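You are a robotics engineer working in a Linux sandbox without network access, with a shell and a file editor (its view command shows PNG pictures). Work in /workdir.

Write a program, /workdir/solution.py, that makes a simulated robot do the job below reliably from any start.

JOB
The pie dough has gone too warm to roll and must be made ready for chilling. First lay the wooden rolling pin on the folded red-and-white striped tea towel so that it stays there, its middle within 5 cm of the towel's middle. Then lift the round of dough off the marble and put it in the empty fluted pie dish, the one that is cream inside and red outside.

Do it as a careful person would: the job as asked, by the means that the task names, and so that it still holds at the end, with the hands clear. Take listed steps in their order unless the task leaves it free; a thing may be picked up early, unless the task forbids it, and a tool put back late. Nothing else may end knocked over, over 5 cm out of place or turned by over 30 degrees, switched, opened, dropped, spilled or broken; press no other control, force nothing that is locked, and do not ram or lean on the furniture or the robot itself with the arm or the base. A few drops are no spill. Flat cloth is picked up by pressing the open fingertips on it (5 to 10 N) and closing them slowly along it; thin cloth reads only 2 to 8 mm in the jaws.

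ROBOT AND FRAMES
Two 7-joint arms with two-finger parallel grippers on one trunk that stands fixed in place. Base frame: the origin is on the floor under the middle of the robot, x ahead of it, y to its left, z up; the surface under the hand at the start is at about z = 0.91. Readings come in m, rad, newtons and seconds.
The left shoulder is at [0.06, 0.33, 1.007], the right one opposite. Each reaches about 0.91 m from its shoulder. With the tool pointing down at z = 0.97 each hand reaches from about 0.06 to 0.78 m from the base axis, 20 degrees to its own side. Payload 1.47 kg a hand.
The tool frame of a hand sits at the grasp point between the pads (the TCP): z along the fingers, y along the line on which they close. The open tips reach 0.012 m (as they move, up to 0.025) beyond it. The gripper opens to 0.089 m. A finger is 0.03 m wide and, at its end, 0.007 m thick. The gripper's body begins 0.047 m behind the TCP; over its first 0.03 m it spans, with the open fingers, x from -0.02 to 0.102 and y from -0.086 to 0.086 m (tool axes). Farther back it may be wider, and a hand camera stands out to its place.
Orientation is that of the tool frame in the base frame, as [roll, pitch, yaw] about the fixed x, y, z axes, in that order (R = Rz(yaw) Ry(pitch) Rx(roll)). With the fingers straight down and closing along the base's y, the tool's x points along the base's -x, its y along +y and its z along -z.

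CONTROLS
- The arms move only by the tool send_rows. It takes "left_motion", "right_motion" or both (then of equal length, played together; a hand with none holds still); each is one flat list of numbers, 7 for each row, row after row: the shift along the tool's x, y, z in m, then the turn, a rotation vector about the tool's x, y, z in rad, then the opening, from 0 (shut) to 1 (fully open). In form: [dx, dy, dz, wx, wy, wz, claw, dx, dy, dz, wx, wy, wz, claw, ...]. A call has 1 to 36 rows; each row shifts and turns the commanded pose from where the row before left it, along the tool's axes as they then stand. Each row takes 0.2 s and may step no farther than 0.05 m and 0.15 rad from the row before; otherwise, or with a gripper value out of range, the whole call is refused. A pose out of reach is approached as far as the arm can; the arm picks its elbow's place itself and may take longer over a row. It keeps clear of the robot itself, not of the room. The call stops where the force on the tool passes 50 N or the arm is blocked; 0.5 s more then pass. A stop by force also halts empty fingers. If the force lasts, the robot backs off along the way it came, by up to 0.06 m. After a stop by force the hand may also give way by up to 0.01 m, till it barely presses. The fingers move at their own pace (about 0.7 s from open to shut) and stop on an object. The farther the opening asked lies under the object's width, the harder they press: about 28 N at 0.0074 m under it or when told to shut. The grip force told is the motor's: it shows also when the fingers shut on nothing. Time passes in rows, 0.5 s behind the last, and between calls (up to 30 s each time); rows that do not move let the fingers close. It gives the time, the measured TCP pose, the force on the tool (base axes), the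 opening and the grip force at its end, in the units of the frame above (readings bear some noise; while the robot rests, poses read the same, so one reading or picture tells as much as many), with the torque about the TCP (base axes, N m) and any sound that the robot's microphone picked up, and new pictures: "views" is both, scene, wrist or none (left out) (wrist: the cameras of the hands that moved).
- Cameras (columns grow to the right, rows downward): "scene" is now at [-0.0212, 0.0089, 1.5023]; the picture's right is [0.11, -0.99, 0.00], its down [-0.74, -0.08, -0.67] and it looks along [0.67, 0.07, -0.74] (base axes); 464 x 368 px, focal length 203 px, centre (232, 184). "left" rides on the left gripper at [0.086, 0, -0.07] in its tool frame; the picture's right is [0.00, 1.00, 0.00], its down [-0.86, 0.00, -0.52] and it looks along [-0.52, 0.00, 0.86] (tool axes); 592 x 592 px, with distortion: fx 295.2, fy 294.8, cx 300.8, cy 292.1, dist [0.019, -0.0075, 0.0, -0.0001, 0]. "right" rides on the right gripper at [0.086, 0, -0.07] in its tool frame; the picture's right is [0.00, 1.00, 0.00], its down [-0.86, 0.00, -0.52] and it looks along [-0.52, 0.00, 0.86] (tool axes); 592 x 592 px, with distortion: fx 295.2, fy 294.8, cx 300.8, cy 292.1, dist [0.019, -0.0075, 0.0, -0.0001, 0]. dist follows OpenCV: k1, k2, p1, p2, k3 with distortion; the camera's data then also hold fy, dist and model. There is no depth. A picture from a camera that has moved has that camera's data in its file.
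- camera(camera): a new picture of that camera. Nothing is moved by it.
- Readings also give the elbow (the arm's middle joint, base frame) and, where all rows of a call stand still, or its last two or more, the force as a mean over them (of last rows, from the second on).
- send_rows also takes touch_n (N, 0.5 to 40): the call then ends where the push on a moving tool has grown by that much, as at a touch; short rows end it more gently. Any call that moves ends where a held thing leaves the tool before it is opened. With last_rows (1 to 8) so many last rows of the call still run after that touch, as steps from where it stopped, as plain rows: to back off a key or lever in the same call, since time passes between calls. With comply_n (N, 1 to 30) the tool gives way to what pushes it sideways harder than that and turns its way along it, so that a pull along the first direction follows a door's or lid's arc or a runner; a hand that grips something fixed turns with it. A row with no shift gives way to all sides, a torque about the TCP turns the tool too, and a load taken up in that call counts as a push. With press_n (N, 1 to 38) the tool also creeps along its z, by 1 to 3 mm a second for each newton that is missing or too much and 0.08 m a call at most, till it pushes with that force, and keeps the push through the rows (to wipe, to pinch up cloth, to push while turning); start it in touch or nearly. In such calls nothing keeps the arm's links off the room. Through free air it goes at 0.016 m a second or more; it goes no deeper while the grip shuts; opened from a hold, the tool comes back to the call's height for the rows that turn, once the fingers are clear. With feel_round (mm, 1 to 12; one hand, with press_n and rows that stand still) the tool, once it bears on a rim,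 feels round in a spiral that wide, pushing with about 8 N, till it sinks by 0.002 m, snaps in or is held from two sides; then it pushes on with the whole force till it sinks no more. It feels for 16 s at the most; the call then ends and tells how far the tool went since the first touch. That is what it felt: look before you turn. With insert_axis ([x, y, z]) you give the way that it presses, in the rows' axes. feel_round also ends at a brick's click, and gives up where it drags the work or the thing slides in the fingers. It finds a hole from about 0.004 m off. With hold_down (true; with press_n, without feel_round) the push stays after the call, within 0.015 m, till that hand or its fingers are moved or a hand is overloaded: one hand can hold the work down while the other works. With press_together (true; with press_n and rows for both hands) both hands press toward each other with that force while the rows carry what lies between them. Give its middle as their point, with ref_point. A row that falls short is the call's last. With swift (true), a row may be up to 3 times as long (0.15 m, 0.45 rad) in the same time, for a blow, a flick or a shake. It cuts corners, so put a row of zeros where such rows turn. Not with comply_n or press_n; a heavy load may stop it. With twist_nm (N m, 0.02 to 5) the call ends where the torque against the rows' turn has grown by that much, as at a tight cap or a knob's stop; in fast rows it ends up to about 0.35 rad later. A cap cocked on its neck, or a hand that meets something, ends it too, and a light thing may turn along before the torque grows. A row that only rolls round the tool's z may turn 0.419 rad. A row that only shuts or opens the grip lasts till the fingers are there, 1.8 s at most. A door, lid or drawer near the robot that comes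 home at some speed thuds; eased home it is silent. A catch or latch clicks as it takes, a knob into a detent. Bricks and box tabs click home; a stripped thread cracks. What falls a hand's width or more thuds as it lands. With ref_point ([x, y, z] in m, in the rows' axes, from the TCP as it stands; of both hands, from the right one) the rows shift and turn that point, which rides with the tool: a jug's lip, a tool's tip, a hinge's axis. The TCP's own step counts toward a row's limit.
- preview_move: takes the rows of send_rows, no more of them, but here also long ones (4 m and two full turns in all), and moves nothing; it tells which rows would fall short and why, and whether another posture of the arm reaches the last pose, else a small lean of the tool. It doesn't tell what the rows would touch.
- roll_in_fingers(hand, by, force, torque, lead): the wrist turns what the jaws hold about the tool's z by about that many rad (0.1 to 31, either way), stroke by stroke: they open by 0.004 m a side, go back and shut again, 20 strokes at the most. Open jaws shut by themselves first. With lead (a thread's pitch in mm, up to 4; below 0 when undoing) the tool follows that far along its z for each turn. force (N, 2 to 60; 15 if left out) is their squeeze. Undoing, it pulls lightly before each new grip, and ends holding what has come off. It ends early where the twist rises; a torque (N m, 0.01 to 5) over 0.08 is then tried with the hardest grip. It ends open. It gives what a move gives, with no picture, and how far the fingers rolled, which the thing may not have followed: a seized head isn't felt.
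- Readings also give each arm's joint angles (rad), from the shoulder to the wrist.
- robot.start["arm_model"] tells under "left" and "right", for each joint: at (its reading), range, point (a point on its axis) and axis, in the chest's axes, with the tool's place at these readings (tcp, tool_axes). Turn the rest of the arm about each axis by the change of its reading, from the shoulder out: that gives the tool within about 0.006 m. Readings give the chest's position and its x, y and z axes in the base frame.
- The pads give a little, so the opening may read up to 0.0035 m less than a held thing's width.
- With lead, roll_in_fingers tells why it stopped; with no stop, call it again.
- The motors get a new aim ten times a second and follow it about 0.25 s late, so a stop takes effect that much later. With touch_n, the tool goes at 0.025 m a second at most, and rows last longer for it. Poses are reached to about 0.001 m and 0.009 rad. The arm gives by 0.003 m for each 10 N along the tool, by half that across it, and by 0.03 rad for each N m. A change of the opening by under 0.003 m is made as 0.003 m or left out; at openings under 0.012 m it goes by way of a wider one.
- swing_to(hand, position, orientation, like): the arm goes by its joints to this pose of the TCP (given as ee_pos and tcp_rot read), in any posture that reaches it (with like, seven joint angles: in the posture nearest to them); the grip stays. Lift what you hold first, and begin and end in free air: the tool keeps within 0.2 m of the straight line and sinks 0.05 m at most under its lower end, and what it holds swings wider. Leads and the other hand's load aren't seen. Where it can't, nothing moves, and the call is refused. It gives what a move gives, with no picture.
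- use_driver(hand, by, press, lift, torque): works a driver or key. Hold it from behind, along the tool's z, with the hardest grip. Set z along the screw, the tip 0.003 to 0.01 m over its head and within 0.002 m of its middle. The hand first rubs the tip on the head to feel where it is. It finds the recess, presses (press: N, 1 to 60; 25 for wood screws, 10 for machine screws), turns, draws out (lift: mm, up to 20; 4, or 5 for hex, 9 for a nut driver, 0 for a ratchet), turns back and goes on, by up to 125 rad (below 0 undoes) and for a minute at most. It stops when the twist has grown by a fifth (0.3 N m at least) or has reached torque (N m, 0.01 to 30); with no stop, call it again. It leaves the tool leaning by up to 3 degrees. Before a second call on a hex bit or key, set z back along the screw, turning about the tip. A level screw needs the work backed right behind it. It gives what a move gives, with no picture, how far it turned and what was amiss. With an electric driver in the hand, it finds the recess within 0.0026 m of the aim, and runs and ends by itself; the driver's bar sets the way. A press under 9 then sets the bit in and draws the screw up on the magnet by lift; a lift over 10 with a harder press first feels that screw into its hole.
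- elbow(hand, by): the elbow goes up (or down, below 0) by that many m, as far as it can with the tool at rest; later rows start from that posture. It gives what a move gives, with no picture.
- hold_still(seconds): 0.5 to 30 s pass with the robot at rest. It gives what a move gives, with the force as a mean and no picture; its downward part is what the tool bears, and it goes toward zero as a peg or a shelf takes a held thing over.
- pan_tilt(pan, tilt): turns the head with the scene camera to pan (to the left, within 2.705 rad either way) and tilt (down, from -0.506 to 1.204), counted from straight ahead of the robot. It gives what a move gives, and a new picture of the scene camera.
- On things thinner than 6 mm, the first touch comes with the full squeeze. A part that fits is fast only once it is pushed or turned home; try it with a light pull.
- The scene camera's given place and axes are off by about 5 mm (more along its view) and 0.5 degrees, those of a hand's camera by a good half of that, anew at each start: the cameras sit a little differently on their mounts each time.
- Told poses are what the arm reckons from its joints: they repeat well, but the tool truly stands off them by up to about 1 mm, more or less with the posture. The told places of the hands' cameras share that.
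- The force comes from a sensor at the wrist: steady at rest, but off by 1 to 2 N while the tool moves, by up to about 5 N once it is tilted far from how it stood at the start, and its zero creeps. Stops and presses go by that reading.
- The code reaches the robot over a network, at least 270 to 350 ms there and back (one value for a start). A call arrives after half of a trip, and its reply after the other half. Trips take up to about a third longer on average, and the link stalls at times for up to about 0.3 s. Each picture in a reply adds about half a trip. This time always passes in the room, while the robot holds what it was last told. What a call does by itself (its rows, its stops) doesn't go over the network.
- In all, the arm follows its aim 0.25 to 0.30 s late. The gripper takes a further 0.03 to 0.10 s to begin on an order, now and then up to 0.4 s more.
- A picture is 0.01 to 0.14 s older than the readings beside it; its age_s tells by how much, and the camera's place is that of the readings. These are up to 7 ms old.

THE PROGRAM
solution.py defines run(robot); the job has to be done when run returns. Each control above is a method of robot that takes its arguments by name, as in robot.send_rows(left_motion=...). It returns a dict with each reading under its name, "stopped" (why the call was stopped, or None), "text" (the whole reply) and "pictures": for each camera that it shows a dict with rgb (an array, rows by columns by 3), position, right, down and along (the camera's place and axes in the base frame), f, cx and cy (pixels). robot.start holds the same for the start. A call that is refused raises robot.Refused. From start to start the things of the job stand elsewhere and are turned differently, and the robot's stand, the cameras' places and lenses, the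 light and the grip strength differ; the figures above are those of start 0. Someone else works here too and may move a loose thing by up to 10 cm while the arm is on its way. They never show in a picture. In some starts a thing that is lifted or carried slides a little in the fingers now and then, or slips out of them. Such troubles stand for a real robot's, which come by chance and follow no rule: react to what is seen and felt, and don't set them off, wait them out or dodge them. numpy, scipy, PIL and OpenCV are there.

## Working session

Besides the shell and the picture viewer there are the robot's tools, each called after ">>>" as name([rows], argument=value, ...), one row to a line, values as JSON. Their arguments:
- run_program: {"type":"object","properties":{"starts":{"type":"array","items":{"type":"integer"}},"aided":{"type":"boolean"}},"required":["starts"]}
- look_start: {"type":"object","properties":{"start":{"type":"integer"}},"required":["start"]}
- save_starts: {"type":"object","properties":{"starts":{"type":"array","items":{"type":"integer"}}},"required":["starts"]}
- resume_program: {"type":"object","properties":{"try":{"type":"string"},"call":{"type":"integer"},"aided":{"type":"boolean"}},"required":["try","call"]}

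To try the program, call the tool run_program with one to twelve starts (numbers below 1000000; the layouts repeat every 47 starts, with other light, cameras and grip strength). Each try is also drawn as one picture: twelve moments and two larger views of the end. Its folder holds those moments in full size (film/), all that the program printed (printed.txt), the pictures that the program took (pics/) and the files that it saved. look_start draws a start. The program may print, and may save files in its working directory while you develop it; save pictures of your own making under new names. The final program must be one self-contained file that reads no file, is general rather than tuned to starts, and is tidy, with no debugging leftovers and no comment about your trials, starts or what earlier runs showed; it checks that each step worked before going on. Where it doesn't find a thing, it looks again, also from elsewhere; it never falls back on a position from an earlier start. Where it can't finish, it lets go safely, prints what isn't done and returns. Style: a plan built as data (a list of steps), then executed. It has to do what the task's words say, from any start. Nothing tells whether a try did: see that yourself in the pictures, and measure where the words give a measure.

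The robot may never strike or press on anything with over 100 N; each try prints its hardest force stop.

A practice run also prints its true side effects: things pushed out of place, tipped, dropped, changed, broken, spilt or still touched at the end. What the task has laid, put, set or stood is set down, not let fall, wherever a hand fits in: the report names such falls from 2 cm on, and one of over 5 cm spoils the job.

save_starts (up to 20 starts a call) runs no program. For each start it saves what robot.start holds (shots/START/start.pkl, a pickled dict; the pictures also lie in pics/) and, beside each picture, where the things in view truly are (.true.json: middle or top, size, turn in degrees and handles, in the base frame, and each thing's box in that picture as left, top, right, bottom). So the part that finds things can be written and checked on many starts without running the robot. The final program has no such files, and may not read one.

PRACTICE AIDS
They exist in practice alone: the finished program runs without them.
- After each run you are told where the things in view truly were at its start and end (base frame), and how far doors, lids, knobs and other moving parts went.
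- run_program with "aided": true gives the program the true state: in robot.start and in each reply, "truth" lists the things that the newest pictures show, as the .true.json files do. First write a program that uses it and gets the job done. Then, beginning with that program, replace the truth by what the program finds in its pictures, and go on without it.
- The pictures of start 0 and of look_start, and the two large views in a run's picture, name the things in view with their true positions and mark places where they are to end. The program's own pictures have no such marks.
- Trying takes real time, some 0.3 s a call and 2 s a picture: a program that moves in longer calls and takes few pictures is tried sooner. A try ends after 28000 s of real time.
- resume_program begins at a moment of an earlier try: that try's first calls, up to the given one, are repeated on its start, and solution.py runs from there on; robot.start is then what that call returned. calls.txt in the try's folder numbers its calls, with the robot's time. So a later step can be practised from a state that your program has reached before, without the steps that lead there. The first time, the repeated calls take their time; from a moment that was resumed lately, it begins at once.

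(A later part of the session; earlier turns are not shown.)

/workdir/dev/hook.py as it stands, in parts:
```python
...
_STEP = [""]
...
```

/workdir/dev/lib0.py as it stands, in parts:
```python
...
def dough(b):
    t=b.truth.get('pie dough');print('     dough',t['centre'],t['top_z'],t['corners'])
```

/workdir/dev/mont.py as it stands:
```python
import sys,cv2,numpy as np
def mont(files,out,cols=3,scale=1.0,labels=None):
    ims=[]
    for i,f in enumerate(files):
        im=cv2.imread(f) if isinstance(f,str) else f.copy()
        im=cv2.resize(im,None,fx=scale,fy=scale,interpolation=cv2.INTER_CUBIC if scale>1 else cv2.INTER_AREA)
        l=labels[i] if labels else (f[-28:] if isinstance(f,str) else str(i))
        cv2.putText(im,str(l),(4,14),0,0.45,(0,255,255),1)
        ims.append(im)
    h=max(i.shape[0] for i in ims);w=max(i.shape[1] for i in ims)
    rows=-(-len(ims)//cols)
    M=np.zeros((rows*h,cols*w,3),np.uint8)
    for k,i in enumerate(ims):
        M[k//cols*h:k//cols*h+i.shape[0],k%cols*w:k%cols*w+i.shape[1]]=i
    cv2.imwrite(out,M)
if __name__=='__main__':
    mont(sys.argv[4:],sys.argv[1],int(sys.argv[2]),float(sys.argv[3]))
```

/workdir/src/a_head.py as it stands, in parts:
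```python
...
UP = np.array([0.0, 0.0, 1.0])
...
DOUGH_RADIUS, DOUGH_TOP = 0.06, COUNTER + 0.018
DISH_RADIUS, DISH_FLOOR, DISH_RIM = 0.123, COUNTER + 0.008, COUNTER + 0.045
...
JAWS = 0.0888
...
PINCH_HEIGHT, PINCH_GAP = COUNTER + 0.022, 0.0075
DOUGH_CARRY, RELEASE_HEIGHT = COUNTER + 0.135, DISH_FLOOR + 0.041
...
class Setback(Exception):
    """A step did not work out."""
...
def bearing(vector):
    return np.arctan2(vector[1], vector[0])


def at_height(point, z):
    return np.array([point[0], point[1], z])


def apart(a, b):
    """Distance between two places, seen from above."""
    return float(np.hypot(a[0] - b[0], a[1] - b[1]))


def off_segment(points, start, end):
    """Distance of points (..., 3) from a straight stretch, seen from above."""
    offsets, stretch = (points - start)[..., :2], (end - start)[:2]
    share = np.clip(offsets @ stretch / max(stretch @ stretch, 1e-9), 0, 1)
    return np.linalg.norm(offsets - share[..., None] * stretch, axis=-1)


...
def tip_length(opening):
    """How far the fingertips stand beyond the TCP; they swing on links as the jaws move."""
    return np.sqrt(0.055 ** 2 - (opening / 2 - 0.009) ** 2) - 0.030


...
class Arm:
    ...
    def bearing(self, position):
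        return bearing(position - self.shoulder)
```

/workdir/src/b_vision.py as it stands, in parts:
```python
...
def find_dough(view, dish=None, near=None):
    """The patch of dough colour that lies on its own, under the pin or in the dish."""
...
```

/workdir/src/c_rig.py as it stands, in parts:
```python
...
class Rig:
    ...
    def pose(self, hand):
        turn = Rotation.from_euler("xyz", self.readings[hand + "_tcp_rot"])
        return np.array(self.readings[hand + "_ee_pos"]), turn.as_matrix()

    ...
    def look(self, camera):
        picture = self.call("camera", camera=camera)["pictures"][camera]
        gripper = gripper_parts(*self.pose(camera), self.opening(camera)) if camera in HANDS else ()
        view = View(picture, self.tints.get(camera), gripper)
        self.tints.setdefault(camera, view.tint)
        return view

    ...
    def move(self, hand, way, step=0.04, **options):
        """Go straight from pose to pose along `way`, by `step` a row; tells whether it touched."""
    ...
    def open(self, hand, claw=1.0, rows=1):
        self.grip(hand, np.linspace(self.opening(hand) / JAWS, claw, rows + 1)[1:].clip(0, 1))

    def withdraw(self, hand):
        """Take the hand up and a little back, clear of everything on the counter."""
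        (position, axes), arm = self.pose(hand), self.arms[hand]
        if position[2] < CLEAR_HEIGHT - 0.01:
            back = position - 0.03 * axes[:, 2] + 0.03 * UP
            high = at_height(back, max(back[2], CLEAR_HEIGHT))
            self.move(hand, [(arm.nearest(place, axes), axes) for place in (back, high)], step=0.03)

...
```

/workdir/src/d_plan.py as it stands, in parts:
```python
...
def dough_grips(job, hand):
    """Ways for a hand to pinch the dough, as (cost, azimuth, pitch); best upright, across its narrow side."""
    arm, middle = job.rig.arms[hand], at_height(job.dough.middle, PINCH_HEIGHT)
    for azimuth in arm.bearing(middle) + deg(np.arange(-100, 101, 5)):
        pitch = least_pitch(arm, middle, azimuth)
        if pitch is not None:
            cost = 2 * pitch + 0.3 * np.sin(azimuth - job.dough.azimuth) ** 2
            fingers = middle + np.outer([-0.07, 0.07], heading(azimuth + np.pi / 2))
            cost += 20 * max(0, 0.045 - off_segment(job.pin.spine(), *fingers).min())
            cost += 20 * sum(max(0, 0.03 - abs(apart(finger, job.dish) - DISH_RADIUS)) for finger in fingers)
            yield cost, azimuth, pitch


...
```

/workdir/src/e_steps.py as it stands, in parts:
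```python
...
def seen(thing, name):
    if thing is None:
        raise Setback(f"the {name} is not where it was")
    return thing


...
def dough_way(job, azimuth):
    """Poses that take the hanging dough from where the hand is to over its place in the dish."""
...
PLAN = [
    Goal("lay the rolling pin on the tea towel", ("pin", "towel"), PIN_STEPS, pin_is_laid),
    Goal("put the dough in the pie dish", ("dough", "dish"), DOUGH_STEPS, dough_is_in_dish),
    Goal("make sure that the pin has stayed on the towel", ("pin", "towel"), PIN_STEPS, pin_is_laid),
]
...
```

```bash
cd /workdir && cat src/e_steps.py; cat dev/build.sh dev/hook.py dev/sum.py dev/x3.py
```

```text
# ---------------------------------------------------------------- looking round

class Job:
    """Where the things were last seen, and how the working hand deals with them."""

    def __init__(self, robot):
        self.rig = Rig(robot)
        self.pin = self.towel = self.dough = self.dish = self.clutter = None
        self.hand = self.lead = self.pitch = self.place = self.taken_from = None

    @property
    def arm(self):
        return self.rig.arms[self.hand]


# Where to look from: the head with its pan, or a hand over a spot of the counter.
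LOOKOUTS = [("head", 0.0), ("right", (0.7, -0.2)), ("left", (0.55, 0.3)), ("head", 0.45),
            ("left", (0.8, 0.1)), ("head", -0.45), ("right", (0.45, -0.2))]


def survey(job, needed, first):
    """Find the things that are needed afresh, trying the lookouts in turn from the one numbered `first`."""
    found = dict.fromkeys(("towel", "dish", "dough", "pin"))
    for camera, where in LOOKOUTS[first:] + LOOKOUTS[:first]:
        if camera == "head":
            view = job.rig.look_from_head(where)
        else:
            view = job.rig.look_from_above(camera, at_height(where, COUNTER), 0.42)
        dish = find_dish(view) if found["dish"] is None else found["dish"]
        sights = {"towel": find_towel(view), "dish": dish, "dough": find_dough(view, dish), "pin": find_pin(view)}
        found = {thing: sights[thing] if place is None else place for thing, place in found.items()}
        missing = [thing for thing in needed if found[thing] is None]
        if not missing:
            for thing, place in found.items():
                if thing in needed or getattr(job, thing) is None:
                    setattr(job, thing, place)
            return
    raise Setback("cannot find the " + " or the ".join(missing))


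def seen(thing, name):
    if thing is None:
        raise Setback(f"the {name} is not where it was")
    return thing


# ---------------------------------------------------------------- steps for the pin

def look_at_pin(job, hand):
    """Measure the pin from above, with the camera square to it so that no finger hides it."""
    outward = job.rig.arms[hand].bearing(job.pin.middle)
    view = job.rig.look_from_above(hand, job.pin.middle, 0.4, outward + wrap(4 * (job.pin.azimuth - outward)) / 4)
    job.dough = find_dough(view, job.dish) or job.dough
    job.pin = seen(fit_pin(view, seen(find_pin(view, job.pin.middle), "pin"), job.dough, job.towel), "pin")
    return view


def size_up_towel(job):
    """See what stands round the towel, and measure it from above."""
    job.clutter = find_clutter(job.rig.look_from_head(), job.pin, job.towel)
    view = job.rig.look_from_above(job.rig.nearer_hand(job.towel), job.towel, 0.35)
    job.towel = seen(find_towel(view, job.towel, least=0.4), "towel")


def size_up_pin(job):
    """Choose the hand, measure the pin with that hand's camera, and choose the grip."""
    job.hand = cheapest(pin_grips(job, HANDS), "the pin or the towel")[1]
    look_at_pin(job, job.hand)
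    _, _, job.pin, job.lead = cheapest(pin_grips(job, [job.hand]), "the pin or the towel")


def reach_for_pin(job):
    """Look again from close by, and lower the open fingers round the pin till the gripper rests on it."""
    rig, hand = job.rig, job.hand
    position, axes = pin_grip(job.pin, job.lead)
    rig.move(hand, [(job.arm.nearest(position + 0.1 * UP, axes), axes)])
    pin = seen(fit_pin(rig.look(hand), job.pin, job.dough, job.towel), "pin")
    slide = (job.pin.middle - pin.middle) @ pin.axis
    job.pin = pin.slid(np.clip(slide, -0.015, 0.015))  # lengthwise, the look from above was the better one
    position, axes = pin_grip(job.pin, job.lead)
    rig.move(hand, [(position + 0.04 * UP, axes)], step=0.03)
    rig.move(hand, [(position - 0.003 * UP, axes)], step=0.003, touch_n=4)
    if rig.pose(hand)[0][2] > position[2] + 0.012:
        raise Setback("the hand met something over the pin")


def check_pin_is_held(job):
    if not 0.033 < job.rig.opening(job.hand) < 0.046:
        raise Setback("the pin is not in the fingers")


def lift_pin(job):
    job.rig.grip(job.hand, [0.7, 0.55, 0.45, 0.0, 0.0])
    check_pin_is_held(job)
    job.taken_from = job.rig.pose(job.hand)
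    job.pin = Pin(at_height(job.pin.middle, PIN_CARRY), job.pin.azimuth, PIN_CARRY_RISE)
    job.rig.move(job.hand, [pin_grip(job.pin, job.lead)], step=0.008)
    check_pin_is_held(job)


def carry_pin(job):
    """Bring the pin over the towel, and follow the towel if it is seen elsewhere from there."""
    for _ in range(4):
        places = pin_places(job, job.arm, job.pin.azimuth)
        job.place = cheapest((entry for entry in places if can_hold_pin(job.arm, entry[1], job.lead)), "the towel")[1]
        job.rig.move(job.hand, pin_way(job, job.place), step=0.025)
        job.pin = job.place
        check_pin_is_held(job)
        towel = seen(find_towel(job.rig.look(job.hand), job.towel, least=0.2), "towel")
        if apart(towel, job.towel) < 0.022:
            return
        job.towel = towel


def set_pin_down(job):
    position, axes = pin_grip(job.place, job.lead)
    job.rig.move(job.hand, [(position + 0.018 * UP, axes), (position - 0.008 * UP, axes)], step=0.003, touch_n=6)
    if job.rig.pose(job.hand)[0][2] > position[2] + 0.015:
        raise Setback("the pin met something over the towel")
    job.rig.open(job.hand, rows=8)
    job.taken_from = None
    job.rig.withdraw(job.hand)


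def pin_is_laid(job):
    if apart(job.pin.middle, job.towel) > 0.12:
        return False
    view = look_at_pin(job, job.rig.nearer_hand(job.pin.middle))
    job.towel = seen(find_towel(view, job.towel, least=0.4), "towel")
    return apart(job.pin.middle, job.towel) < 0.043


# ---------------------------------------------------------------- steps for the dough

def size_up_dish(job):
    view = job.rig.look_from_above(job.rig.nearer_hand(job.dish), job.dish, 0.35)
    job.dish = seen(find_dish(view, job.dish), "dish")


def size_up_dough(job):
    job.hand = choose_dough_hand(job)
    view = job.rig.look_from_above(job.hand, job.dough.middle, 0.3)
    job.dough = seen(find_dough(view, job.dish, job.dough.middle), "dough")


def reach_for_dough(job):
    """Look again from close by, and bring the open fingertips down on the dough."""
    rig, hand = job.rig, job.hand
    _, azimuth, job.pitch = cheapest(dough_grips(job, hand), "the dough")
    axes = tool_axes(azimuth, job.pitch)
    rig.move(hand, [(job.arm.nearest(job.dough.middle + 0.1 * UP, axes), axes)])
    dough = find_dough(rig.look(hand), job.dish, job.dough.middle)
    seen(dough if dough and apart(dough.middle, job.dough.middle) < 0.015 else None, "dough")
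    tips = at_height(job.dough.middle, DOUGH_TOP - 0.008 + 0.015 * np.sin(job.pitch))
    position = tips - tip_length(JAWS) * axes[:, 2]
    rig.move(hand, [(position + 0.04 * UP, axes)], step=0.03)
    rig.move(hand, [(position, axes)], step=0.005, touch_n=8)


def check_dough_is_held(job):
    if job.rig.squeeze(job.hand) < 2:
        raise Setback("the dough is not in the fingers")


def pinch_dough(job):
    """Press the open tips on the dough and close them slowly along it.

    The last bit is one long step, since the jaws make a short one by way of a wider opening.
    """
    gaps = np.r_[[JAWS] * 6, np.linspace(JAWS, 0.017, 18), 0.017, PINCH_GAP]
    job.rig.grip(job.hand, gaps / JAWS, press_n=7.5)
    check_dough_is_held(job)
    job.taken_from = job.rig.pose(job.hand)


def dough_way(job, azimuth):
    """Poses that take the hanging dough from where the hand is to over its place in the dish."""
    position, axes = job.rig.pose(job.hand)
    _, job.place, goal_azimuth, goal_pitch = cheapest(dough_places(job, job.hand, azimuth), "the dish")
    way = [(position + rise * UP, axes) for rise in (0.015, 0.045) if position[2] < RELEASE_HEIGHT]
    for share in (0.2, 0.6, 1.0):
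        axes = tool_axes(azimuth + share * wrap(goal_azimuth - azimuth), job.pitch + share * (goal_pitch - job.pitch))
        way.append((at_height(position + share * (job.place - position), DOUGH_CARRY), axes))
    job.pitch = goal_pitch
    return [(job.arm.nearest(position, axes), axes) for position, axes in way]


def carry_dough(job):
    """Bring the dough over the dish, and follow the dish if it is seen elsewhere from there."""
    rig, hand = job.rig, job.hand
    for _ in range(4):
        rig.move(hand, dough_way(job, bearing(rig.pose(hand)[1][:, 0])))
        check_dough_is_held(job)
        dish = seen(find_dish(rig.look(hand), job.dish, least=0.25), "dish")
        if apart(dish, job.dish) < 0.015:
            return
        job.dish = dish


def set_dough_down(job):
    rig, hand = job.rig, job.hand
    axes = rig.pose(hand)[1]
    rig.move(hand, [(job.arm.nearest(job.place + rise * UP, axes), axes) for rise in (0.03, 0)], step=0.02)
    rig.open(hand, 0.5, rows=3)
    job.dough, job.taken_from = job.dough._replace(middle=job.place), None
    rig.withdraw(hand)
    rig.open(hand)


def dough_is_in_dish(job):
    if apart(job.dough.middle, job.dish) > 0.15:
        return False
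    view = job.rig.look_from_above(job.rig.nearer_hand(job.dish), job.dish, 0.3)
    job.dish = seen(find_dish(view, job.dish), "dish")
    job.dough = seen(find_dough(view, job.dish, job.dish), "dough")
    return apart(job.dough.middle, job.dish) < 0.06


def let_go(job):
    """After a setback: put back what is still held, open the hand and take it clear."""
    rig, hand, taken_from = job.rig, job.hand, job.taken_from
    job.taken_from = None
    if hand is None:
        return
    if taken_from and rig.squeeze(hand) > 2 and rig.opening(hand) > 0.005:
        (position, axes), (source, source_axes) = rig.pose(hand), taken_from
        height = max(position[2], source[2] + 0.04)
        with suppress(Setback):
            rig.move(hand, [(at_height(position, height), axes), (at_height(source, height), source_axes)], step=0.025)
        position, axes = rig.pose(hand)
        with suppress(Setback):
            rig.move(hand, [(at_height(position, source[2] + 0.002), axes)], step=0.004, touch_n=6)
    if rig.opening(hand) < JAWS - 0.003:
        rig.open(hand, rows=5)
    rig.withdraw(hand)


# ---------------------------------------------------------------- the plan

Goal = namedtuple("Goal", "words things steps is_met")

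PIN_STEPS = [size_up_towel, size_up_pin, reach_for_pin, lift_pin, carry_pin, set_pin_down]
DOUGH_STEPS = [size_up_dish, size_up_dough, reach_for_dough, pinch_dough, carry_dough, set_dough_down]

PLAN = [
    Goal("lay the rolling pin on the tea towel", ("pin", "towel"), PIN_STEPS, pin_is_laid),
    Goal("put the dough in the pie dish", ("dough", "dish"), DOUGH_STEPS, dough_is_in_dish),
    Goal("make sure that the pin has stayed on the towel", ("pin", "towel"), PIN_STEPS, pin_is_laid),
]


def pursue(job, goal):
    """Take a goal's steps until a look shows that it is met; tells whether it is."""
    for attempt in range(ATTEMPTS):
        try:
            survey(job, goal.things, first=attempt // 2)
            if goal.is_met(job):
                return True
            for step in goal.steps:
                step(job)
            if goal.is_met(job):
                return True
            raise Setback("it does not lie as it should")
        except Setback as setback:
            print(f"Setback while trying to {goal.words}: {setback}.")
            with suppress(Setback):
                let_go(job)
    return False


def run(robot):
    job = Job(robot)
    undone = list(PLAN)
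    while undone and pursue(job, undone[0]):
        undone.pop(0)
    for hand in HANDS:
        with suppress(Setback):
            job.rig.park(hand)
    print("Not done: " + "; ".join(goal.words for goal in undone) + "." if undone else "Done.")
#!/bin/bash
cd /workdir
if [ "$1" = final ]; then cat src/[a-e]_*.py > solution.py; else cat src/[a-e]_*.py dev/hook.py $1 > solution.py; fi
python3 -m py_compile solution.py && rm -rf __pycache__ && wc -l solution.py


# ======== development hook (not part of the final program) ========
import json as _json, time as _time
import builtins as _b
_OUT = []
def print(*a):
    s = ' '.join(map(str, a)); _OUT.append(s)
    if s.startswith(('Setback', 'Not done', 'Done')): _b.print(s[:160])
_T = {}; _LOG = []; _N = [0]; _HELP = [False]
_NAMES = {"pin": "rolling pin", "towel": "folded tea towel", "dough": "pie dough", "dish": "pie dish"}
def _note(rep):
    tr = rep.get("truth")
    if tr:
        if isinstance(tr, dict): tr = tr.get("things", tr)
        for t in tr:
            if t["name"] in _NAMES.values(): _T[t["name"]] = dict(t, at=rep.get("time"))
_call = Rig.call
_STEP = [""]
def _logged(self, control, **a):
    rep = _call(self, control, **a); _N[0] += 1; _note(rep)
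    r = self.readings
    h = a.get("hand") or next((x for x in HANDS if x + "_motion" in a), None)
    _LOG.append({"call": _N[0], "control": control, "step": _STEP[0], "pics": list(rep.get("pictures") or []), "truth": dict(_T),
                 "hands": {x: [r[x + "_ee_pos"], r[x + "_tcp_rot"], r[x + "_gripper_width"], r[x + "_joint angles"], r[x + "_elbow"], r[x + "_grasp_force"], r[x + "_ft_force"]] for x in HANDS}})
    if h:
        print("   %2d t%5.1f %s %s p%s F%s w%.4f g%.1f e%.2f q%s %s" % (_N[0], r["time"], control[:5], h[0], np.round(r[h + "_ee_pos"], 3), np.round(r[h + "_ft_force"], 1), r[h + "_gripper_width"], r[h + "_grasp_force"], r[h + "_elbow"][2], np.round(r[h + "_joint angles"], 1), (rep["stopped"] or "")[:90]))
    return rep
Rig.call = _logged
def _state(job):
    out = []
    for k, name in _NAMES.items():
        e = getattr(job, k); t = _T.get(name)
        if e is None: out.append(k + " None"); continue
        m = getattr(e, "middle", e)
        s = k + " " + (str(np.round(1000 * (m - t["centre"])).astype(int)[:3 if k == "pin" else 2]) if t else str(m.round(3)))
        if k == "pin":
            s += " az%.1f r%.1f" % (np.degrees(e.azimuth), np.degrees(e.rise))
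            if t: s += " (%.0f z%s)" % (t["yaw"], t["foot_top_z"])
        if k == "dough" and t: s += " az%.0f (%s top %.3f)" % (np.degrees(e.azimuth), t["centre"], t["top_z"])
        out.append(s)
    return " | ".join(out) + (" | pitch %.0f" % np.degrees(job.pitch) if job.pitch is not None else " | lead %s" % job.lead)
def _wrap(f):
    def g(job, *a, **k):
        t = _time.process_time(); _STEP[0] = f.__name__
        try:
            r = f(job, *a, **k); return r
        finally:
            print("%s@%d [%.1fs] %s" % (f.__name__, _N[0], _time.process_time() - t, _state(job)))
    return g
def _helped(f, key, make):
    def g(view, *a, **k):
        e = f(view, *a, **k); t = _T.get(_NAMES[key])
        if not t or not _HELP[0]: return e
        v = view[-1] if isinstance(view, list) else view
        tol = 0.05 if v.position[2] > 1.49 and v.position[0] < 0.1 else 0.025 if f.__name__ == "find_pin" else 0.012
        err = None if e is None else getattr(e, "middle", e) - t["centre"]
        if err is None or np.hypot(*err[:2]) > tol or (f.__name__ == "fit_pin" and abs(err[2]) > 0.007):
            print("      HELP", f.__name__, _N[0], None if err is None else np.round(1000 * err))
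            e = make(t)
            if f.__name__ == "fit_pin": e = e.toward(a[0].azimuth)
        return e
    return g
def _tp(t): return Pin(np.array(t["centre"]), deg(t["yaw"]), 0.0).toward(1.57)._replace(rise=deg(4) if 0.937 < t["centre"][2] < 0.945 else 0.0)
find_towel = _helped(find_towel, "towel", lambda t: at_height(t["centre"], TOWEL_TOP))
find_dish = _helped(find_dish, "dish", lambda t: at_height(t["centre"], DISH_FLOOR))
find_dough = _helped(find_dough, "dough", lambda t: Dough(at_height(t["centre"], DOUGH_TOP), deg(90)))
find_pin = _helped(find_pin, "pin", _tp)
fit_pin = _helped(fit_pin, "pin", _tp)
survey = _wrap(survey)
PLAN = [g._replace(steps=[_wrap(s) for s in g.steps], is_met=_wrap(g.is_met)) for g in PLAN]
ATTEMPTS = 4
_run = run
def run(robot):
    _T.clear(); _LOG.clear(); _N[0] = 0; _note(robot.start)
    try:
        _run(robot)
    finally:
        open("debug.txt", "w").write("\n".join(_OUT) + "\n"); _OUT.clear()
        _json.dump(_LOG, open("log.json", "w"), default=lambda o: np.asarray(o).tolist())
import sys,glob,json,re,numpy as np
for r in sorted(sum((glob.glob('/workdir/runs/'+p) for p in sys.argv[1].split(',')),[]),key=lambda r:(r.split('_start')[0],int(r.split('start')[-1]))):
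    try: log=json.load(open(r+'/log.json'))
    except Exception: print(r,'no log');continue
    T=log[-1]['truth']
    if not T: print(r.split('/')[-1],'unaided');continue
    c=lambda n:np.array(T[n]['centre'])
    g=[(e['step'],min(e['hands'].values(),key=lambda H:H[0][2])) for e in log if e['step'] in('pinch_dough','carry_dough') and e['control']!='camera']
    moved=[]
    for n in T:
        prev=None
        for e in log:
            if n in e['truth']:
                x=np.array(e['truth'][n]['centre'])
                held=(n=='rolling pin' and e['step'] in('lift_pin','carry_pin','set_pin_down')) or (n=='pie dough' and e['step'] in('pinch_dough','carry_dough','set_dough_down'))
                if prev is not None and not held and np.linalg.norm(x-prev)>0.005: moved.append('%s@%d(%s)%s'%(n.split()[-1],e['call'],e['step'],np.round(1000*(x-prev)).astype(int)))
                prev=x
    print('%-13s calls %d pin %2.0f dough %2.0f top %.3f'%(r.split('/')[-1],len(log),1000*np.hypot(*(c('rolling pin')-c('folded tea towel'))[:2]),1000*np.hypot(*(c('pie dough')-c('pie dish'))[:2]),T['pie dough']['top_z']),'grip',' '.join('%.1f/%.0f'%(1000*H[2],H[5]) for s,H in g),'elbow %.2f'%min(H[4][2] for e in log for H in e['hands'].values()),*moved)
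    for l in open(r+'/printed.txt'):
        if not l.startswith('Done'): print('     ',l.strip()[:170])

# fault injection: drop the pin and the dough part-way, once each
_F = {}
def _rnd(job, k):
    return np.random.default_rng(int(abs(job.rig.robot.start["left_ee_pos"][0]) * 1e4) + k).random()
def _drop_pin(job):
    if not _F.get("pin"):
        _F["pin"] = 1
        place = cheapest((e for e in pin_places(job, job.arm, job.pin.azimuth) if can_hold_pin(job.arm, e[1], job.lead)), "x")[1]
        n = 1 + int(_rnd(job, 1) * 6); _STEP[0] = "carry_pin"
        job.rig.move(job.hand, pin_way(job, place)[:n], step=0.025); job.rig.open(job.hand, 0.6)
        raise Setback("INJECTED pin drop after %d of 7" % n)
def _drop_dough(job):
    if not _F.get("dough"):
        _F["dough"] = 1
        way = dough_way(job, bearing(job.rig.pose(job.hand)[1][:, 0])); f = 0.4 + 0.5 * _rnd(job, 2); _STEP[0] = "carry_dough"
        a = job.rig.pose(job.hand)[0]
        job.rig.move(job.hand, way[:3] + [(at_height(a + f * (way[-1][0] - a), DOUGH_CARRY), way[-2][1])]); job.rig.open(job.hand, 0.3)
        raise Setback("INJECTED dough drop at %.2f" % f)
PLAN[0].steps.insert(4, _drop_pin); PLAN[1].steps.insert(4, _drop_dough)
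```

```bash
cd /workdir && ls runs | tail -20; cat runs/024_start20/debug.txt | cut -c1-260 | sed -n 55,140p
```

```text
017_start5
017_start6
017_start7
017_start8
018_start7
019_start7
020_start7
021_start7
022_start7
023_start10
023_start11
023_start12
023_start13
023_start14
023_start17
024_start19
024_start20
024_start21
024_start22
024_start23
   56 t110.9 send_ l p[ 0.604 -0.03   1.028] F[0.1 0.1 0. ] w0.0888 g0.0 e1.19 q[ 0.6  0.7  0.1  0.8 -0.   1.6 -0.9] 
   58 t112.7 send_ l p[ 0.611 -0.033  0.973] F[ 0.4 -0.1  0.6] w0.0888 g0.1 e1.19 q[ 0.6  0.7  0.1  1.  -0.   1.4 -0.9] 
   59 t115.3 send_ l p[ 0.611 -0.033  0.935] F[-0.4  0.4  3.9] w0.0888 g0.2 e1.19 q[ 0.5  0.7  0.1  1.1 -0.   1.3 -0.9] 
reach_for_dough@59 [0.1s] pin [-1 -2  1] az57.5 r0.0 (-123 z[0.925, 0.97]) | towel [-2 -2] | dough [-2 -3] az96 ([0.612, -0.03, 0.918] top 0.927) | dish [ 0 -3] | pitch 0
   60 t122.3 send_ l p[ 0.612 -0.033  0.942] F[ 0.9 -0.3  7.4] w0.0108 g14.5 e1.20 q[ 0.5  0.7  0.1  1.1 -0.   1.3 -0.8] 
pinch_dough@60 [0.0s] pin [-1 -2  1] az57.5 r0.0 (-123 z[0.925, 0.97]) | towel [-2 -2] | dough [-3 -3] az96 ([0.613, -0.03, 0.92] top 0.946) | dish [ 0 -3] | pitch 0
   61 t125.4 send_ l p[0.536 0.278 1.041] F[-0.3 -0.4 -1.6] w0.0097 g7.9 e1.30 q[ 0.2  0.  -0.1  1.8 -0.   1.3 -1.3] 
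   62 t126.6 send_ l p[0.536 0.278 1.041] F[-0.1 -0.1  0.1] w0.0265 g0.0 e1.30 q[ 0.2  0.  -0.1  1.8 -0.   1.3 -1.3] 
Setback while trying to put the dough in the pie dish: INJECTED dough drop at 0.71.
   63 t129.5 send_ l p[0.536 0.278 1.041] F[-0.1  0.   0.1] w0.0888 g0.0 e1.30 q[ 0.2  0.  -0.1  1.8 -0.   1.3 -1.3] 
   64 t130.9 send_ l p[0.536 0.278 1.101] F[-0.1 -0.1  0. ] w0.0888 g0.1 e1.30 q[ 0.2  0.  -0.1  1.6 -0.   1.5 -1.3] 
   65 t133.8 swing l p[0.301 0.55  1.249] F[-0.1  0.   0.1] w0.0888 g0.1 e1.30 q[-0.7 -0.3 -0.   1.5 -0.   1.9 -0.6] 
survey@67 [0.7s] pin [-1 -2  1] az57.5 r0.0 (-123 z[0.925, 0.97]) | towel [-2 -2] | dough [11  1] az72 ([0.535, 0.28, 0.946] top 0.993) | dish [-7  7] | pitch 0
   68 t139.6 swing l p[0.463 0.41  1.112] F[ 1.4  0.4 -0.2] w0.0888 g0.1 e1.27 q[-0.2 -0.7 -0.   2.4 -0.   0.8  0. ] 
dough_is_in_dish@69 [0.1s] pin [-1 -2  1] az57.5 r0.0 (-123 z[0.925, 0.97]) | towel [-2 -2] | dough [ 5 -5] az96 ([0.535, 0.28, 0.946] top 0.993) | dish [-1 -4] | pitch 0
   70 t141.4 swing l p[0.47  0.4   1.162] F[ 1.2  0.4 -0.5] w0.0888 g0.0 e1.27 q[-0.2 -0.6  0.   2.3  0.   0.9  0. ] 
size_up_dish@71 [0.1s] pin [-1 -2  1] az57.5 r0.0 (-123 z[0.925, 0.97]) | towel [-2 -2] | dough [ 5 -5] az96 ([0.535, 0.28, 0.946] top 0.993) | dish [ 0 -3] | pitch 0
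   72 t143.5 swing l p[0.506 0.278 1.122] F[ 1.3 -0.1 -0.5] w0.0888 g0.1 e1.29 q[ 0.1 -0.5  0.   2.3  0.   0.8 -0. ] 
size_up_dough@73 [0.1s] pin [-1 -2  1] az57.5 r0.0 (-123 z[0.925, 0.97]) | towel [-2 -2] | dough [ 1 -5] az99 ([0.535, 0.28, 0.946] top 0.993) | dish [ 0 -3] | pitch 0
   74 t147.2 send_ l p[0.536 0.275 1.03 ] F[-0.1 -0.1 -0.1] w0.0888 g0.0 e1.30 q[ 0.3  0.  -0.2  1.9  0.   1.3 -1.2] 
reach_for_dough@75 [0.1s] pin [-1 -2  1] az57.5 r0.0 (-123 z[0.925, 0.97]) | towel [-2 -2] | dough [ 1 -5] az99 ([0.535, 0.28, 0.946] top 0.993) | dish [ 0 -3] | pitch 0
Setback while trying to put the dough in the pie dish: the dough is not where it was.
   76 t149.2 send_ l p[0.536 0.275 1.089] F[-0.1  0.   0.1] w0.0888 g0.0 e1.30 q[ 0.3  0.  -0.2  1.7  0.   1.4 -1.2] 
   77 t151.4 swing l p[0.3   0.55  1.251] F[ 0.2 -0.1  0.2] w0.0888 g0.1 e1.30 q[-0.7 -0.3 -0.   1.5 -0.   1.9 -0.6] 
   78 t153.4 swing r p[ 0.667 -0.206  1.225] F[-0.6 -1.   0.8] w0.0888 g0.1 e1.29 q[ 0.2  0.1 -0.   1.4  0.   1.1 -0. ] 
   80 t156.9 swing r p[ 0.301 -0.55   1.25 ] F[ 0.4 -0.7  0. ] w0.0888 g0.0 e1.30 q[-0.7 -0.3 -0.   1.5 -0.   1.9 -0.6] 
   81 t158.9 swing l p[0.516 0.303 1.225] F[ 1.5  0.  -0.4] w0.0888 g0.1 e1.29 q[ 0.1 -0.4  0.   2.   0.   1.  -0. ] 
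survey@82 [1.4s] pin [-1 -2  1] az57.5 r0.0 (-123 z[0.925, 0.97]) | towel [-2 -2] | dough [ 0 -4] az100 ([0.535, 0.28, 0.946] top 0.993) | dish [ 0 -6] | pitch 0
   83 t161.7 swing l p[0.47  0.398 1.112] F[ 1.4  0.5 -0.1] w0.0888 g0.0 e1.27 q[-0.2 -0.6 -0.   2.4  0.   0.8 -0. ] 
dough_is_in_dish@84 [0.1s] pin [-1 -2  1] az57.5 r0.0 (-123 z[0.925, 0.97]) | towel [-2 -2] | dough [ 4 -4] az97 ([0.535, 0.28, 0.946] top 0.993) | dish [-1 -4] | pitch 0
   85 t163.5 swing l p[0.47  0.4   1.162] F[ 1.4  0.2 -0.1] w0.0888 g0.0 e1.27 q[-0.2 -0.6 -0.   2.3  0.   0.9 -0. ] 
size_up_dish@86 [0.1s] pin [-1 -2  1] az57.5 r0.0 (-123 z[0.925, 0.97]) | towel [-2 -2] | dough [ 4 -4] az97 ([0.535, 0.28, 0.946] top 0.993) | dish [ 0 -3] | pitch 0
   87 t165.6 swing l p[0.505 0.279 1.122] F[ 1.4  0.1 -0.4] w0.0888 g0.0 e1.29 q[ 0.1 -0.5  0.   2.3  0.   0.8 -0. ] 
size_up_dough@88 [0.1s] pin [-1 -2  1] az57.5 r0.0 (-123 z[0.925, 0.97]) | towel [-2 -2] | dough [ 0 -5] az99 ([0.535, 0.28, 0.946] top 0.993) | dish [ 0 -3] | pitch 0
   89 t169.2 send_ l p[0.536 0.275 1.028] F[-0.2  0.1  0.1] w0.0888 g0.0 e1.30 q[ 0.3  0.  -0.2  1.9  0.   1.3 -1.2] 
reach_for_dough@90 [0.1s] pin [-1 -2  1] az57.5 r0.0 (-123 z[0.925, 0.97]) | towel [-2 -2] | dough [ 0 -5] az99 ([0.535, 0.28, 0.946] top 0.993) | dish [ 0 -3] | pitch 0
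Setback while trying to put the dough in the pie dish: the dough is not where it was.
   91 t171.2 send_ l p[0.535 0.276 1.089] F[-0.2 -0.2  0. ] w0.0888 g0.0 e1.30 q[ 0.3  0.  -0.2  1.7  0.   1.5 -1.2] 
   92 t174.2 swing l p[0.3  0.55 1.25] F[0.1 0.1 0. ] w0.0888 g0.0 e1.30 q[-0.7 -0.3 -0.   1.5 -0.   1.9 -0.6] 
   93 t177.1 swing r p[ 0.666 -0.208  1.224] F[ 0.3 -0.9  0.3] w0.0888 g0.0 e1.29 q[ 0.2  0.1 -0.   1.4  0.   1.1 -0. ] 
   95 t180.5 swing r p[ 0.299 -0.552  1.25 ] F[ 0.3 -0.5  0.2] w0.0888 g0.1 e1.30 q[-0.7 -0.3 -0.   1.5 -0.   1.9 -0.6] 
   96 t183.3 swing l p[0.516 0.303 1.224] F[ 1.5 -0.1 -0.7] w0.0888 g0.1 e1.29 q[ 0.1 -0.4 -0.   2.   0.   1.1 -0. ] 
survey@97 [1.4s] pin [-1 -2  1] az57.5 r0.0 (-123 z[0.925, 0.97]) | towel [-2 -2] | dough [ 0 -5] az99 ([0.535, 0.28, 0.946] top 0.993) | dish [ 0 -6] | pitch 0
   98 t186.8 swing l p[0.47  0.397 1.112] F[ 1.4  0.3 -0.3] w0.0888 g0.0 e1.27 q[-0.2 -0.6 -0.   2.4 -0.   0.8  0. ] 
dough_is_in_dish@99 [0.1s] pin [-1 -2  1] az57.5 r0.0 (-123 z[0.925, 0.97]) | towel [-2 -2] | dough [ 5 -4] az94 ([0.535, 0.28, 0.946] top 0.993) | dish [-1 -4] | pitch 0
   100 t188.6 swing l p[0.47  0.399 1.162] F[ 1.4  0.1 -0.5] w0.0888 g0.0 e1.27 q[-0.2 -0.6 -0.   2.3 -0.   0.9 -0. ] 
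size_up_dish@101 [0.1s] pin [-1 -2  1] az57.5 r0.0 (-123 z[0.925, 0.97]) | towel [-2 -2] | dough [ 5 -4] az94 ([0.535, 0.28, 0.946] top 0.993) | dish [ 0 -3] | pitch 0
   102 t191.3 swing l p[0.507 0.28  1.123] F[ 1.5 -0.2 -0.7] w0.0888 g0.1 e1.29 q[ 0.1 -0.5  0.   2.3  0.   0.8  0. ] 
size_up_dough@103 [0.1s] pin [-1 -2  1] az57.5 r0.0 (-123 z[0.925, 0.97]) | towel [-2 -2] | dough [ 0 -4] az99 ([0.535, 0.28, 0.946] top 0.993) | dish [ 0 -3] | pitch 0
   104 t195.1 send_ l p[0.534 0.277 1.027] F[-0.1 -0.1  0.1] w0.0888 g0.0 e1.30 q[ 0.3 -0.  -0.2  1.9  0.   1.3 -1.2] 
reach_for_dough@105 [0.1s] pin [-1 -2  1] az57.5 r0.0 (-123 z[0.925, 0.97]) | towel [-2 -2] | dough [ 0 -4] az99 ([0.535, 0.28, 0.946] top 0.993) | dish [ 0 -3] | pitch 0
Setback while trying to put the dough in the pie dish: the dough is not where it was.
   106 t197.9 send_ l p[0.535 0.275 1.086] F[ 0.1 -0.1  0. ] w0.0888 g0.1 e1.30 q[ 0.3  0.  -0.2  1.7  0.   1.4 -1.2] 
   107 t200.1 swing l p[0.299 0.55  1.25 ] F[-0.1  0.3  0.2] w0.0888 g0.1 e1.30 q[-0.7 -0.3 -0.   1.5 -0.   1.9 -0.6] 
Not done: put the dough in the pie dish; make sure that the pin has stayed on the towel.
```

```bash
cd /workdir && cat runs/024_start23/debug.txt | cut -c1-260 | tail -45; cat dev/show.py; cat dev/model.py | cut -c1-300
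```

```text
dough_is_in_dish@45 [0.0s] pin [-2 -2  1] az50.3 r0.0 (-130 z[0.919, 0.975]) | towel [-4 -1] | dough [ 0 -3] az114 ([0.662, -0.08, 0.918] top 0.927) | dish [7 7] | lead 0.03
   46 t 89.4 swing l p[0.474 0.297 1.162] F[-0.1  0.1 -0.2] w0.0888 g0.0 e1.27 q[ 0.1 -0.6  0.   2.3  0.   0.9 -0. ] 
size_up_dish@47 [0.1s] pin [-2 -2  1] az50.3 r0.0 (-130 z[0.919, 0.975]) | towel [-4 -1] | dough [ 0 -3] az114 ([0.662, -0.08, 0.918] top 0.927) | dish [-6 -4] | lead 0.03
   48 t 92.0 swing l p[0.3  0.55 1.25] F[-0.7 -0.2 -0.2] w0.0888 g0.1 e1.30 q[-0.7 -0.3 -0.   1.5 -0.   1.9 -0.6] 
   49 t 95.2 swing r p[ 0.631 -0.096  1.123] F[-0.2 -0.7 -0.5] w0.0884 g0.0 e1.30 q[ 0.2  0.1  0.2  1.8 -0.   0.8  0. ] 
size_up_dough@50 [0.1s] pin [-2 -2  1] az50.3 r0.0 (-130 z[0.919, 0.975]) | towel [-4 -1] | dough [ 0 -3] az105 ([0.662, -0.08, 0.918] top 0.927) | dish [-6 -4] | lead 0.03
   51 t 99.8 send_ r p[ 0.662 -0.082  1.028] F[ 0.  -0.2 -0.1] w0.0884 g0.1 e1.19 q[ 0.3  0.7  0.3  0.8 -0.2  1.6 -1.4] 
   53 t101.6 send_ r p[ 0.662 -0.083  0.972] F[0.1 0.1 0.1] w0.0884 g0.1 e1.20 q[ 0.2  0.7  0.3  1.1 -0.2  1.4 -1.4] 
   54 t104.2 send_ r p[ 0.663 -0.082  0.934] F[ 0.  -0.1  3.9] w0.0888 g1.7 e1.20 q[ 0.2  0.7  0.3  1.2 -0.2  1.3 -1.4] 
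reach_for_dough@54 [0.1s] pin [-2 -2  1] az50.3 r0.0 (-130 z[0.919, 0.975]) | towel [-4 -1] | dough [ 0 -3] az105 ([0.662, -0.08, 0.918] top 0.927) | dish [-6 -4] | pitch 0
   55 t113.8 send_ r p[ 0.664 -0.082  0.941] F[-0.1  0.2  8.1] w0.0124 g15.1 e1.20 q[ 0.2  0.7  0.3  1.2 -0.2  1.3 -1.4] 
pinch_dough@55 [0.1s] pin [-2 -2  1] az50.3 r0.0 (-130 z[0.919, 0.975]) | towel [-4 -1] | dough [-2 -4] az105 ([0.664, -0.079, 0.919] top 0.948) | dish [-6 -4] | pitch 0
   56 t116.5 send_ r p[0.566 0.096 1.039] F[ 0.1 -0.3 -2.3] w0.0104 g8.8 e1.21 q[ 0.4  0.7  0.4  1.  -0.1  1.4 -0.9] 
   57 t117.7 send_ r p[0.566 0.096 1.039] F[ 0.5 -0.2 -0.2] w0.0272 g0.1 e1.21 q[ 0.4  0.7  0.4  1.  -0.1  1.4 -0.9] 
Setback while trying to put the dough in the pie dish: INJECTED dough drop at 0.52.
   58 t120.5 send_ r p[0.566 0.096 1.039] F[ 0.3 -0.1 -0.3] w0.0888 g0.1 e1.21 q[ 0.4  0.7  0.4  1.  -0.1  1.4 -0.9] 
   59 t122.1 send_ r p[0.558 0.083 1.098] F[ 0.3 -0.1 -0.3] w0.0888 g0.0 e1.21 q[ 0.5  0.7  0.4  0.8 -0.1  1.6 -0.9] 
   60 t124.4 swing r p[ 0.298 -0.55   1.25 ] F[ 0.   0.2 -0.1] w0.0888 g0.2 e1.30 q[-0.7 -0.3 -0.   1.5 -0.   1.9 -0.6] 
survey@62 [0.7s] pin [-2 -2  1] az50.3 r0.0 (-130 z[0.919, 0.975]) | towel [-4 -1] | dough [ 0 -7] az82 ([0.562, 0.11, 0.921] top 0.960) | dish [7 8] | pitch 18
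dough_is_in_dish@62 [0.0s] pin [-2 -2  1] az50.3 r0.0 (-130 z[0.919, 0.975]) | towel [-4 -1] | dough [ 0 -7] az82 ([0.562, 0.11, 0.921] top 0.960) | dish [7 8] | pitch 18
   63 t129.2 swing l p[0.473 0.298 1.162] F[-0.4  0.5 -0.1] w0.0888 g0.0 e1.28 q[ 0.1 -0.6  0.   2.3 -0.   0.9  0. ] 
size_up_dish@64 [0.1s] pin [-2 -2  1] az50.3 r0.0 (-130 z[0.919, 0.975]) | towel [-4 -1] | dough [ 0 -7] az82 ([0.562, 0.11, 0.921] top 0.960) | dish [-5 -3] | pitch 18
   65 t131.1 swing l p[0.531 0.116 1.122] F[-0.6 -0.3 -0.2] w0.0888 g0.0 e1.30 q[ 0.4 -0.3  0.   2.1 -0.   0.7  0. ] 
size_up_dough@66 [0.1s] pin [-2 -2  1] az50.3 r0.0 (-130 z[0.919, 0.975]) | towel [-4 -1] | dough [-5 -7] az87 ([0.562, 0.11, 0.921] top 0.960) | dish [-5 -3] | pitch 18
   67 t134.7 send_ l p[0.557 0.103 1.028] F[ 0.   0.3 -0.1] w0.0888 g0.1 e1.28 q[ 0.5  0.2 -0.1  1.6  0.   1.3 -1.2] 
   69 t137.2 send_ l p[0.558 0.103 0.972] F[-0.6  0.1 -0.3] w0.0888 g0.0 e1.28 q[ 0.5  0.3 -0.1  1.7  0.   1.2 -1.2] 
   70 t139.8 send_ l p[0.557 0.103 0.932] F[-0.4  0.   0.2] w0.0888 g0.1 e1.27 q[ 0.5  0.3 -0.1  1.8  0.   1.1 -1.2] 
reach_for_dough@70 [0.1s] pin [-2 -2  1] az50.3 r0.0 (-130 z[0.919, 0.975]) | towel [-4 -1] | dough [-5 -7] az87 ([0.562, 0.11, 0.921] top 0.959) | dish [-5 -3] | pitch 0
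   71 t146.0 send_ l p[0.558 0.103 0.935] F[0.  0.4 6.8] w0.0120 g14.1 e1.27 q[ 0.5  0.3 -0.   1.8  0.   1.1 -1.2] 
pinch_dough@71 [0.1s] pin [-2 -2  1] az50.3 r0.0 (-130 z[0.919, 0.975]) | towel [-4 -1] | dough [-3 -7] az87 ([0.56, 0.11, 0.925] top 0.969) | dish [-5 -3] | pitch 0
   72 t148.9 send_ l p[0.495 0.284 1.041] F[-0.4  0.1 -2.2] w0.0104 g11.4 e1.30 q[ 0.3 -0.1 -0.2  2.  -0.   1.3 -1.6] 
carry_dough@73 [0.1s] pin [-2 -2  1] az50.3 r0.0 (-130 z[0.919, 0.975]) | towel [-4 -1] | dough [  60 -187] az87 ([0.497, 0.29, 1.02] top 1.075) | dish [-5 -3] | pitch 0
   74 t151.2 send_ l p[0.496 0.284 0.958] F[-0.5 -0.2 -1. ] w0.0100 g9.9 e1.30 q[ 0.3 -0.1 -0.2  2.2 -0.   1.1 -1.6] 
   75 t153.3 send_ l p[0.496 0.284 0.959] F[-0.3  0.  -0.2] w0.0448 g0.0 e1.30 q[ 0.3 -0.1 -0.2  2.2 -0.   1.1 -1.6] 
   76 t155.1 send_ l p[0.496 0.284 1.08 ] F[ 0.2  0.3 -1.5] w0.0448 g0.1 e1.30 q[ 0.3 -0.1 -0.2  1.9 -0.   1.4 -1.6] 
   77 t156.5 send_ l p[0.497 0.284 1.079] F[-0.1  0.  -0.2] w0.0888 g0.0 e1.30 q[ 0.3 -0.1 -0.2  1.9 -0.   1.4 -1.6] 
set_dough_down@77 [0.0s] pin [-2 -2  1] az50.3 r0.0 (-130 z[0.919, 0.975]) | towel [-4 -1] | dough [-27  27] az87 ([0.523, 0.257, 0.937] top 0.983) | dish [-5 -3] | pitch 0
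   78 t159.2 swing l p[0.462 0.287 1.113] F[-0.5  0.2 -0.2] w0.0888 g0.1 e1.27 q[ 0.1 -0.7  0.   2.4  0.   0.8 -0. ] 
dough_is_in_dish@79 [0.1s] pin [-2 -2  1] az50.3 r0.0 (-130 z[0.919, 0.975]) | towel [-4 -1] | dough [-2 -8] az84 ([0.524, 0.257, 0.936] top 0.981) | dish [-5 -3] | pitch 0
   80 t162.1 swing l p[0.3   0.55  1.251] F[-0.9 -0.2  0.1] w0.0888 g0.1 e1.30 q[-0.7 -0.3 -0.   1.5 -0.   1.9 -0.6] 
survey@82 [0.8s] pin [17 -1 -7] az48.0 r0.0 (-130 z[0.919, 0.975]) | towel [-13  -2] | dough [-2 -8] az84 ([0.524, 0.257, 0.936] top 0.981) | dish [-5 -3] | pitch 0
   83 t167.5 swing r p[ 0.77  -0.13   1.229] F[-0.6 -1.2 -1.4] w0.0888 g0.1 e1.23 q[ 0.1  0.5  0.   0.9  0.6  1.  -0.8] 
pin_is_laid@84 [0.7s] pin [-2 -2  1] az50.4 r-0.0 (-130 z[0.919, 0.975]) | towel [-4 -1] | dough [-2 -8] az84 ([0.524, 0.257, 0.936] top 0.981) | dish [-5 -3] | pitch 0
   85 t171.4 swing r p[ 0.301 -0.549  1.251] F[ 0.2 -0.6 -0.1] w0.0888 g0.1 e1.30 q[-0.7 -0.3 -0.   1.5 -0.   1.9 -0.6] 
Done.
import sys,time,os;sys.path.insert(0,'/workdir/dev')
from common import *
from mont import mont
exec(''.join(open(f).read() for f in sorted(glob.glob('/workdir/src/[a-e]_*.py'))))
def colour(v):
    im=np.zeros(v.red.shape+(3,),np.uint8)+60
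    for m,c in ((v.dark,(0,0,0)),(v.marble,(170,170,170)),(v.marble&v.dark,(110,110,110)),(v.hidden,(120,0,120)),(v.red,(0,0,255)),(v.wood,(0,110,200)),(v.cream,(200,255,200)),(v.doughy,(0,255,255)),(v.blue,(255,0,0))): im[m]=c
    return im
def looks(pattern,steps=None,cams=None):
    """yield Views of all camera calls"""
    for run in sorted(sum((glob.glob('/workdir/runs/'+p) for p in pattern.split(',')),[])):
        if not os.path.exists(run+'/log.json'): continue
        log=json.load(open(run+'/log.json'));tints={}
        files={c:sorted(glob.glob(run+'/pics/*_%s.png'%c))[1:] for c in ('scene','left','right')}
        for e in log:
            for c in e.get('pics',[]):
                if not files[c]: continue
                f=files[c].pop(0)
                if e['control']!='camera': continue
                want=(steps is None or e['step'] in steps) and (cams is None or (c=='scene')==(cams=='scene'))
                if not want and c in tints: continue
                p=loadpic(f);g=()
                if c!='scene':
                    H=e['hands'][c];g=gripper_parts(np.array(H[0]),Rotation.from_euler('xyz',H[1]).as_matrix(),H[2])
                v=View(p,tints.get(c),g);tints.setdefault(c,v.tint)
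                if not want: continue
                v.rgb=p['rgb'];v.T={k.split()[-1]:t for k,t in e['truth'].items()};v.C={k:np.array(t['centre']) for k,t in v.T.items()}
                v.step=e['step'];v.call=e['call'];v.cam=c;v.run=run.split('/')[-1];v.name='%s@%d'%(v.run.replace('start',''),v.call);v.e=e
                yield v
def true_pin(v):
    t=v.T['pin'];return Pin(np.array(t['centre']),deg(t['yaw']),0.0).toward(1.57)._replace(rise=deg(3.9) if 0.937<t['centre'][2]<0.945 else 0.0)
def show(views,cols=4,scale=.75,out='/workdir/dev/m1.png',raw=True):
    ims=[];labels=[]
    for v in views:
        if raw: ims+=[getattr(v,'drawn',v.rgb)[:,:,::-1].copy()];labels+=[v.name+' '+v.step]
        ims+=[colour(v)];labels+=['' if raw else v.name]
    mont(ims,out,cols,scale,labels)
if __name__=='__main__':
    names=sys.argv[3:]
    show([v for n in names for v in looks(n.split('@')[0].replace('_','_start')) if v.name==n],int(sys.argv[1]),float(sys.argv[2]))

_MODEL={'arm_model': {'left': {'at': [0.8231, -0.34226, -0.0747, 1.47428, -0.0281, 2.00748, -2.40175], 'range': [[-3.05433, 3.05433], [-2.02458, 2.05949], [-3.05433, 3.05433], [-0.05236, 3.15905], [-3.05433, 3.05433], [-1.65806, 3.10669], [-3.05433, 3.05433]], 'point': [[0.06, 0.33, 0.0], [0.06, 0.3
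```

```bash
cd /workdir && python3 - <<'E'
import re
def sub(f,a,b):
    s=open(f).read(); assert s.count(a)==1,(f,a,s.count(a)); open(f,'w').write(s.replace(a,b))
sub('src/d_plan.py','''    """Ways for a hand to pinch the dough, as (cost, azimuth, pitch); best upright, across its narrow side."""
    arm, middle = job.rig.arms[hand], at_height(job.dough.middle, PINCH_HEIGHT)
''','''    """Ways for a hand to pinch the dough, as (cost, azimuth, pitch).

    Best is upright and across its narrow side; at the dish's rim the jaws must close along the rim, not on it.
    """
    arm, middle = job.rig.arms[hand], at_height(job.dough.middle, PINCH_HEIGHT)
    at_rim = abs(apart(middle, job.dish) - DISH_RADIUS) < 0.08
''')
sub('src/d_plan.py','''            cost += 20 * sum(max(0, 0.03 - abs(apart(finger, job.dish) - DISH_RADIUS)) for finger in fingers)
''','''            cost += 5 * at_rim * np.sin(azimuth - bearing(middle - job.dish)) ** 2
''')
sub('src/e_steps.py','''    dough = find_dough(rig.look(hand), job.dish, job.dough.middle)
    seen(dough if dough and apart(dough.middle, job.dough.middle) < 0.015 else None, "dough")
    tips = at_height(job.dough.middle, DOUGH_TOP - 0.008 + 0.015 * np.sin(job.pitch))
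    position = tips - tip_length(JAWS) * axes[:, 2]
    rig.move(hand, [(position + 0.04 * UP, axes)], step=0.03)
    rig.move(hand, [(position, axes)], step=0.005, touch_n=8)
''','''    view = rig.look(hand)
    if_flat = seen(find_dough(view, job.dish, job.dough.middle), "dough").middle
    if_raised = if_flat + 0.25 * (view.position - if_flat)
    if off_segment(job.dough.middle, if_flat, if_raised) > 0.015:
        raise Setback("the dough is not where it was")
    tips = at_height(job.dough.middle, DOUGH_TOP - 0.008 + 0.015 * np.sin(job.pitch))
    position = tips - tip_length(JAWS) * axes[:, 2]
    rig.move(hand, [(position + 0.07 * UP, axes), (position, axes)], step=0.005, touch_n=8)
''')
sub('src/e_steps.py','''    rig.open(hand, 0.5, rows=3)
    job.dough, job.taken_from = job.dough._replace(middle=job.place), None
    rig.withdraw(hand)
    rig.open(hand)
''','''    rig.open(hand, rows=5)
    job.dough, job.taken_from = job.dough._replace(middle=job.place), None
    rig.withdraw(hand)
''')
sub('src/e_steps.py','return apart(job.dough.middle, job.dish) < 0.06','return apart(job.dough.middle, job.dish) < 0.05')
E
cat > dev/x4.py <<'E'

# fault injection: drop the dough part-way, about over the rim
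_F = {}
def _rnd(job, k):
    return np.random.default_rng(int(abs(job.rig.robot.start["left_ee_pos"][0]) * 1e4) + k).random()
def _drop_dough(job):
    if not _F.get("dough"):
        _F["dough"] = 1
        way = dough_way(job, bearing(job.rig.pose(job.hand)[1][:, 0])); _STEP[0] = "carry_dough"
        a = job.rig.pose(job.hand)[0]; d = 0.08 + 0.08 * _rnd(job, 2); f = 1 - d / apart(a, job.dish)
        job.rig.move(job.hand, way[:3] + [(at_height(a + f * (at_height(job.dish, 1) - a), DOUGH_CARRY), way[-2][1])]); job.rig.open(job.hand, 0.3)
        raise Setback("INJECTED dough drop at %.3f from the dish" % d)
PLAN[1].steps.insert(4, _drop_dough)
E
dev/build.sh dev/x4.py
```

```text
1087 solution.py
```

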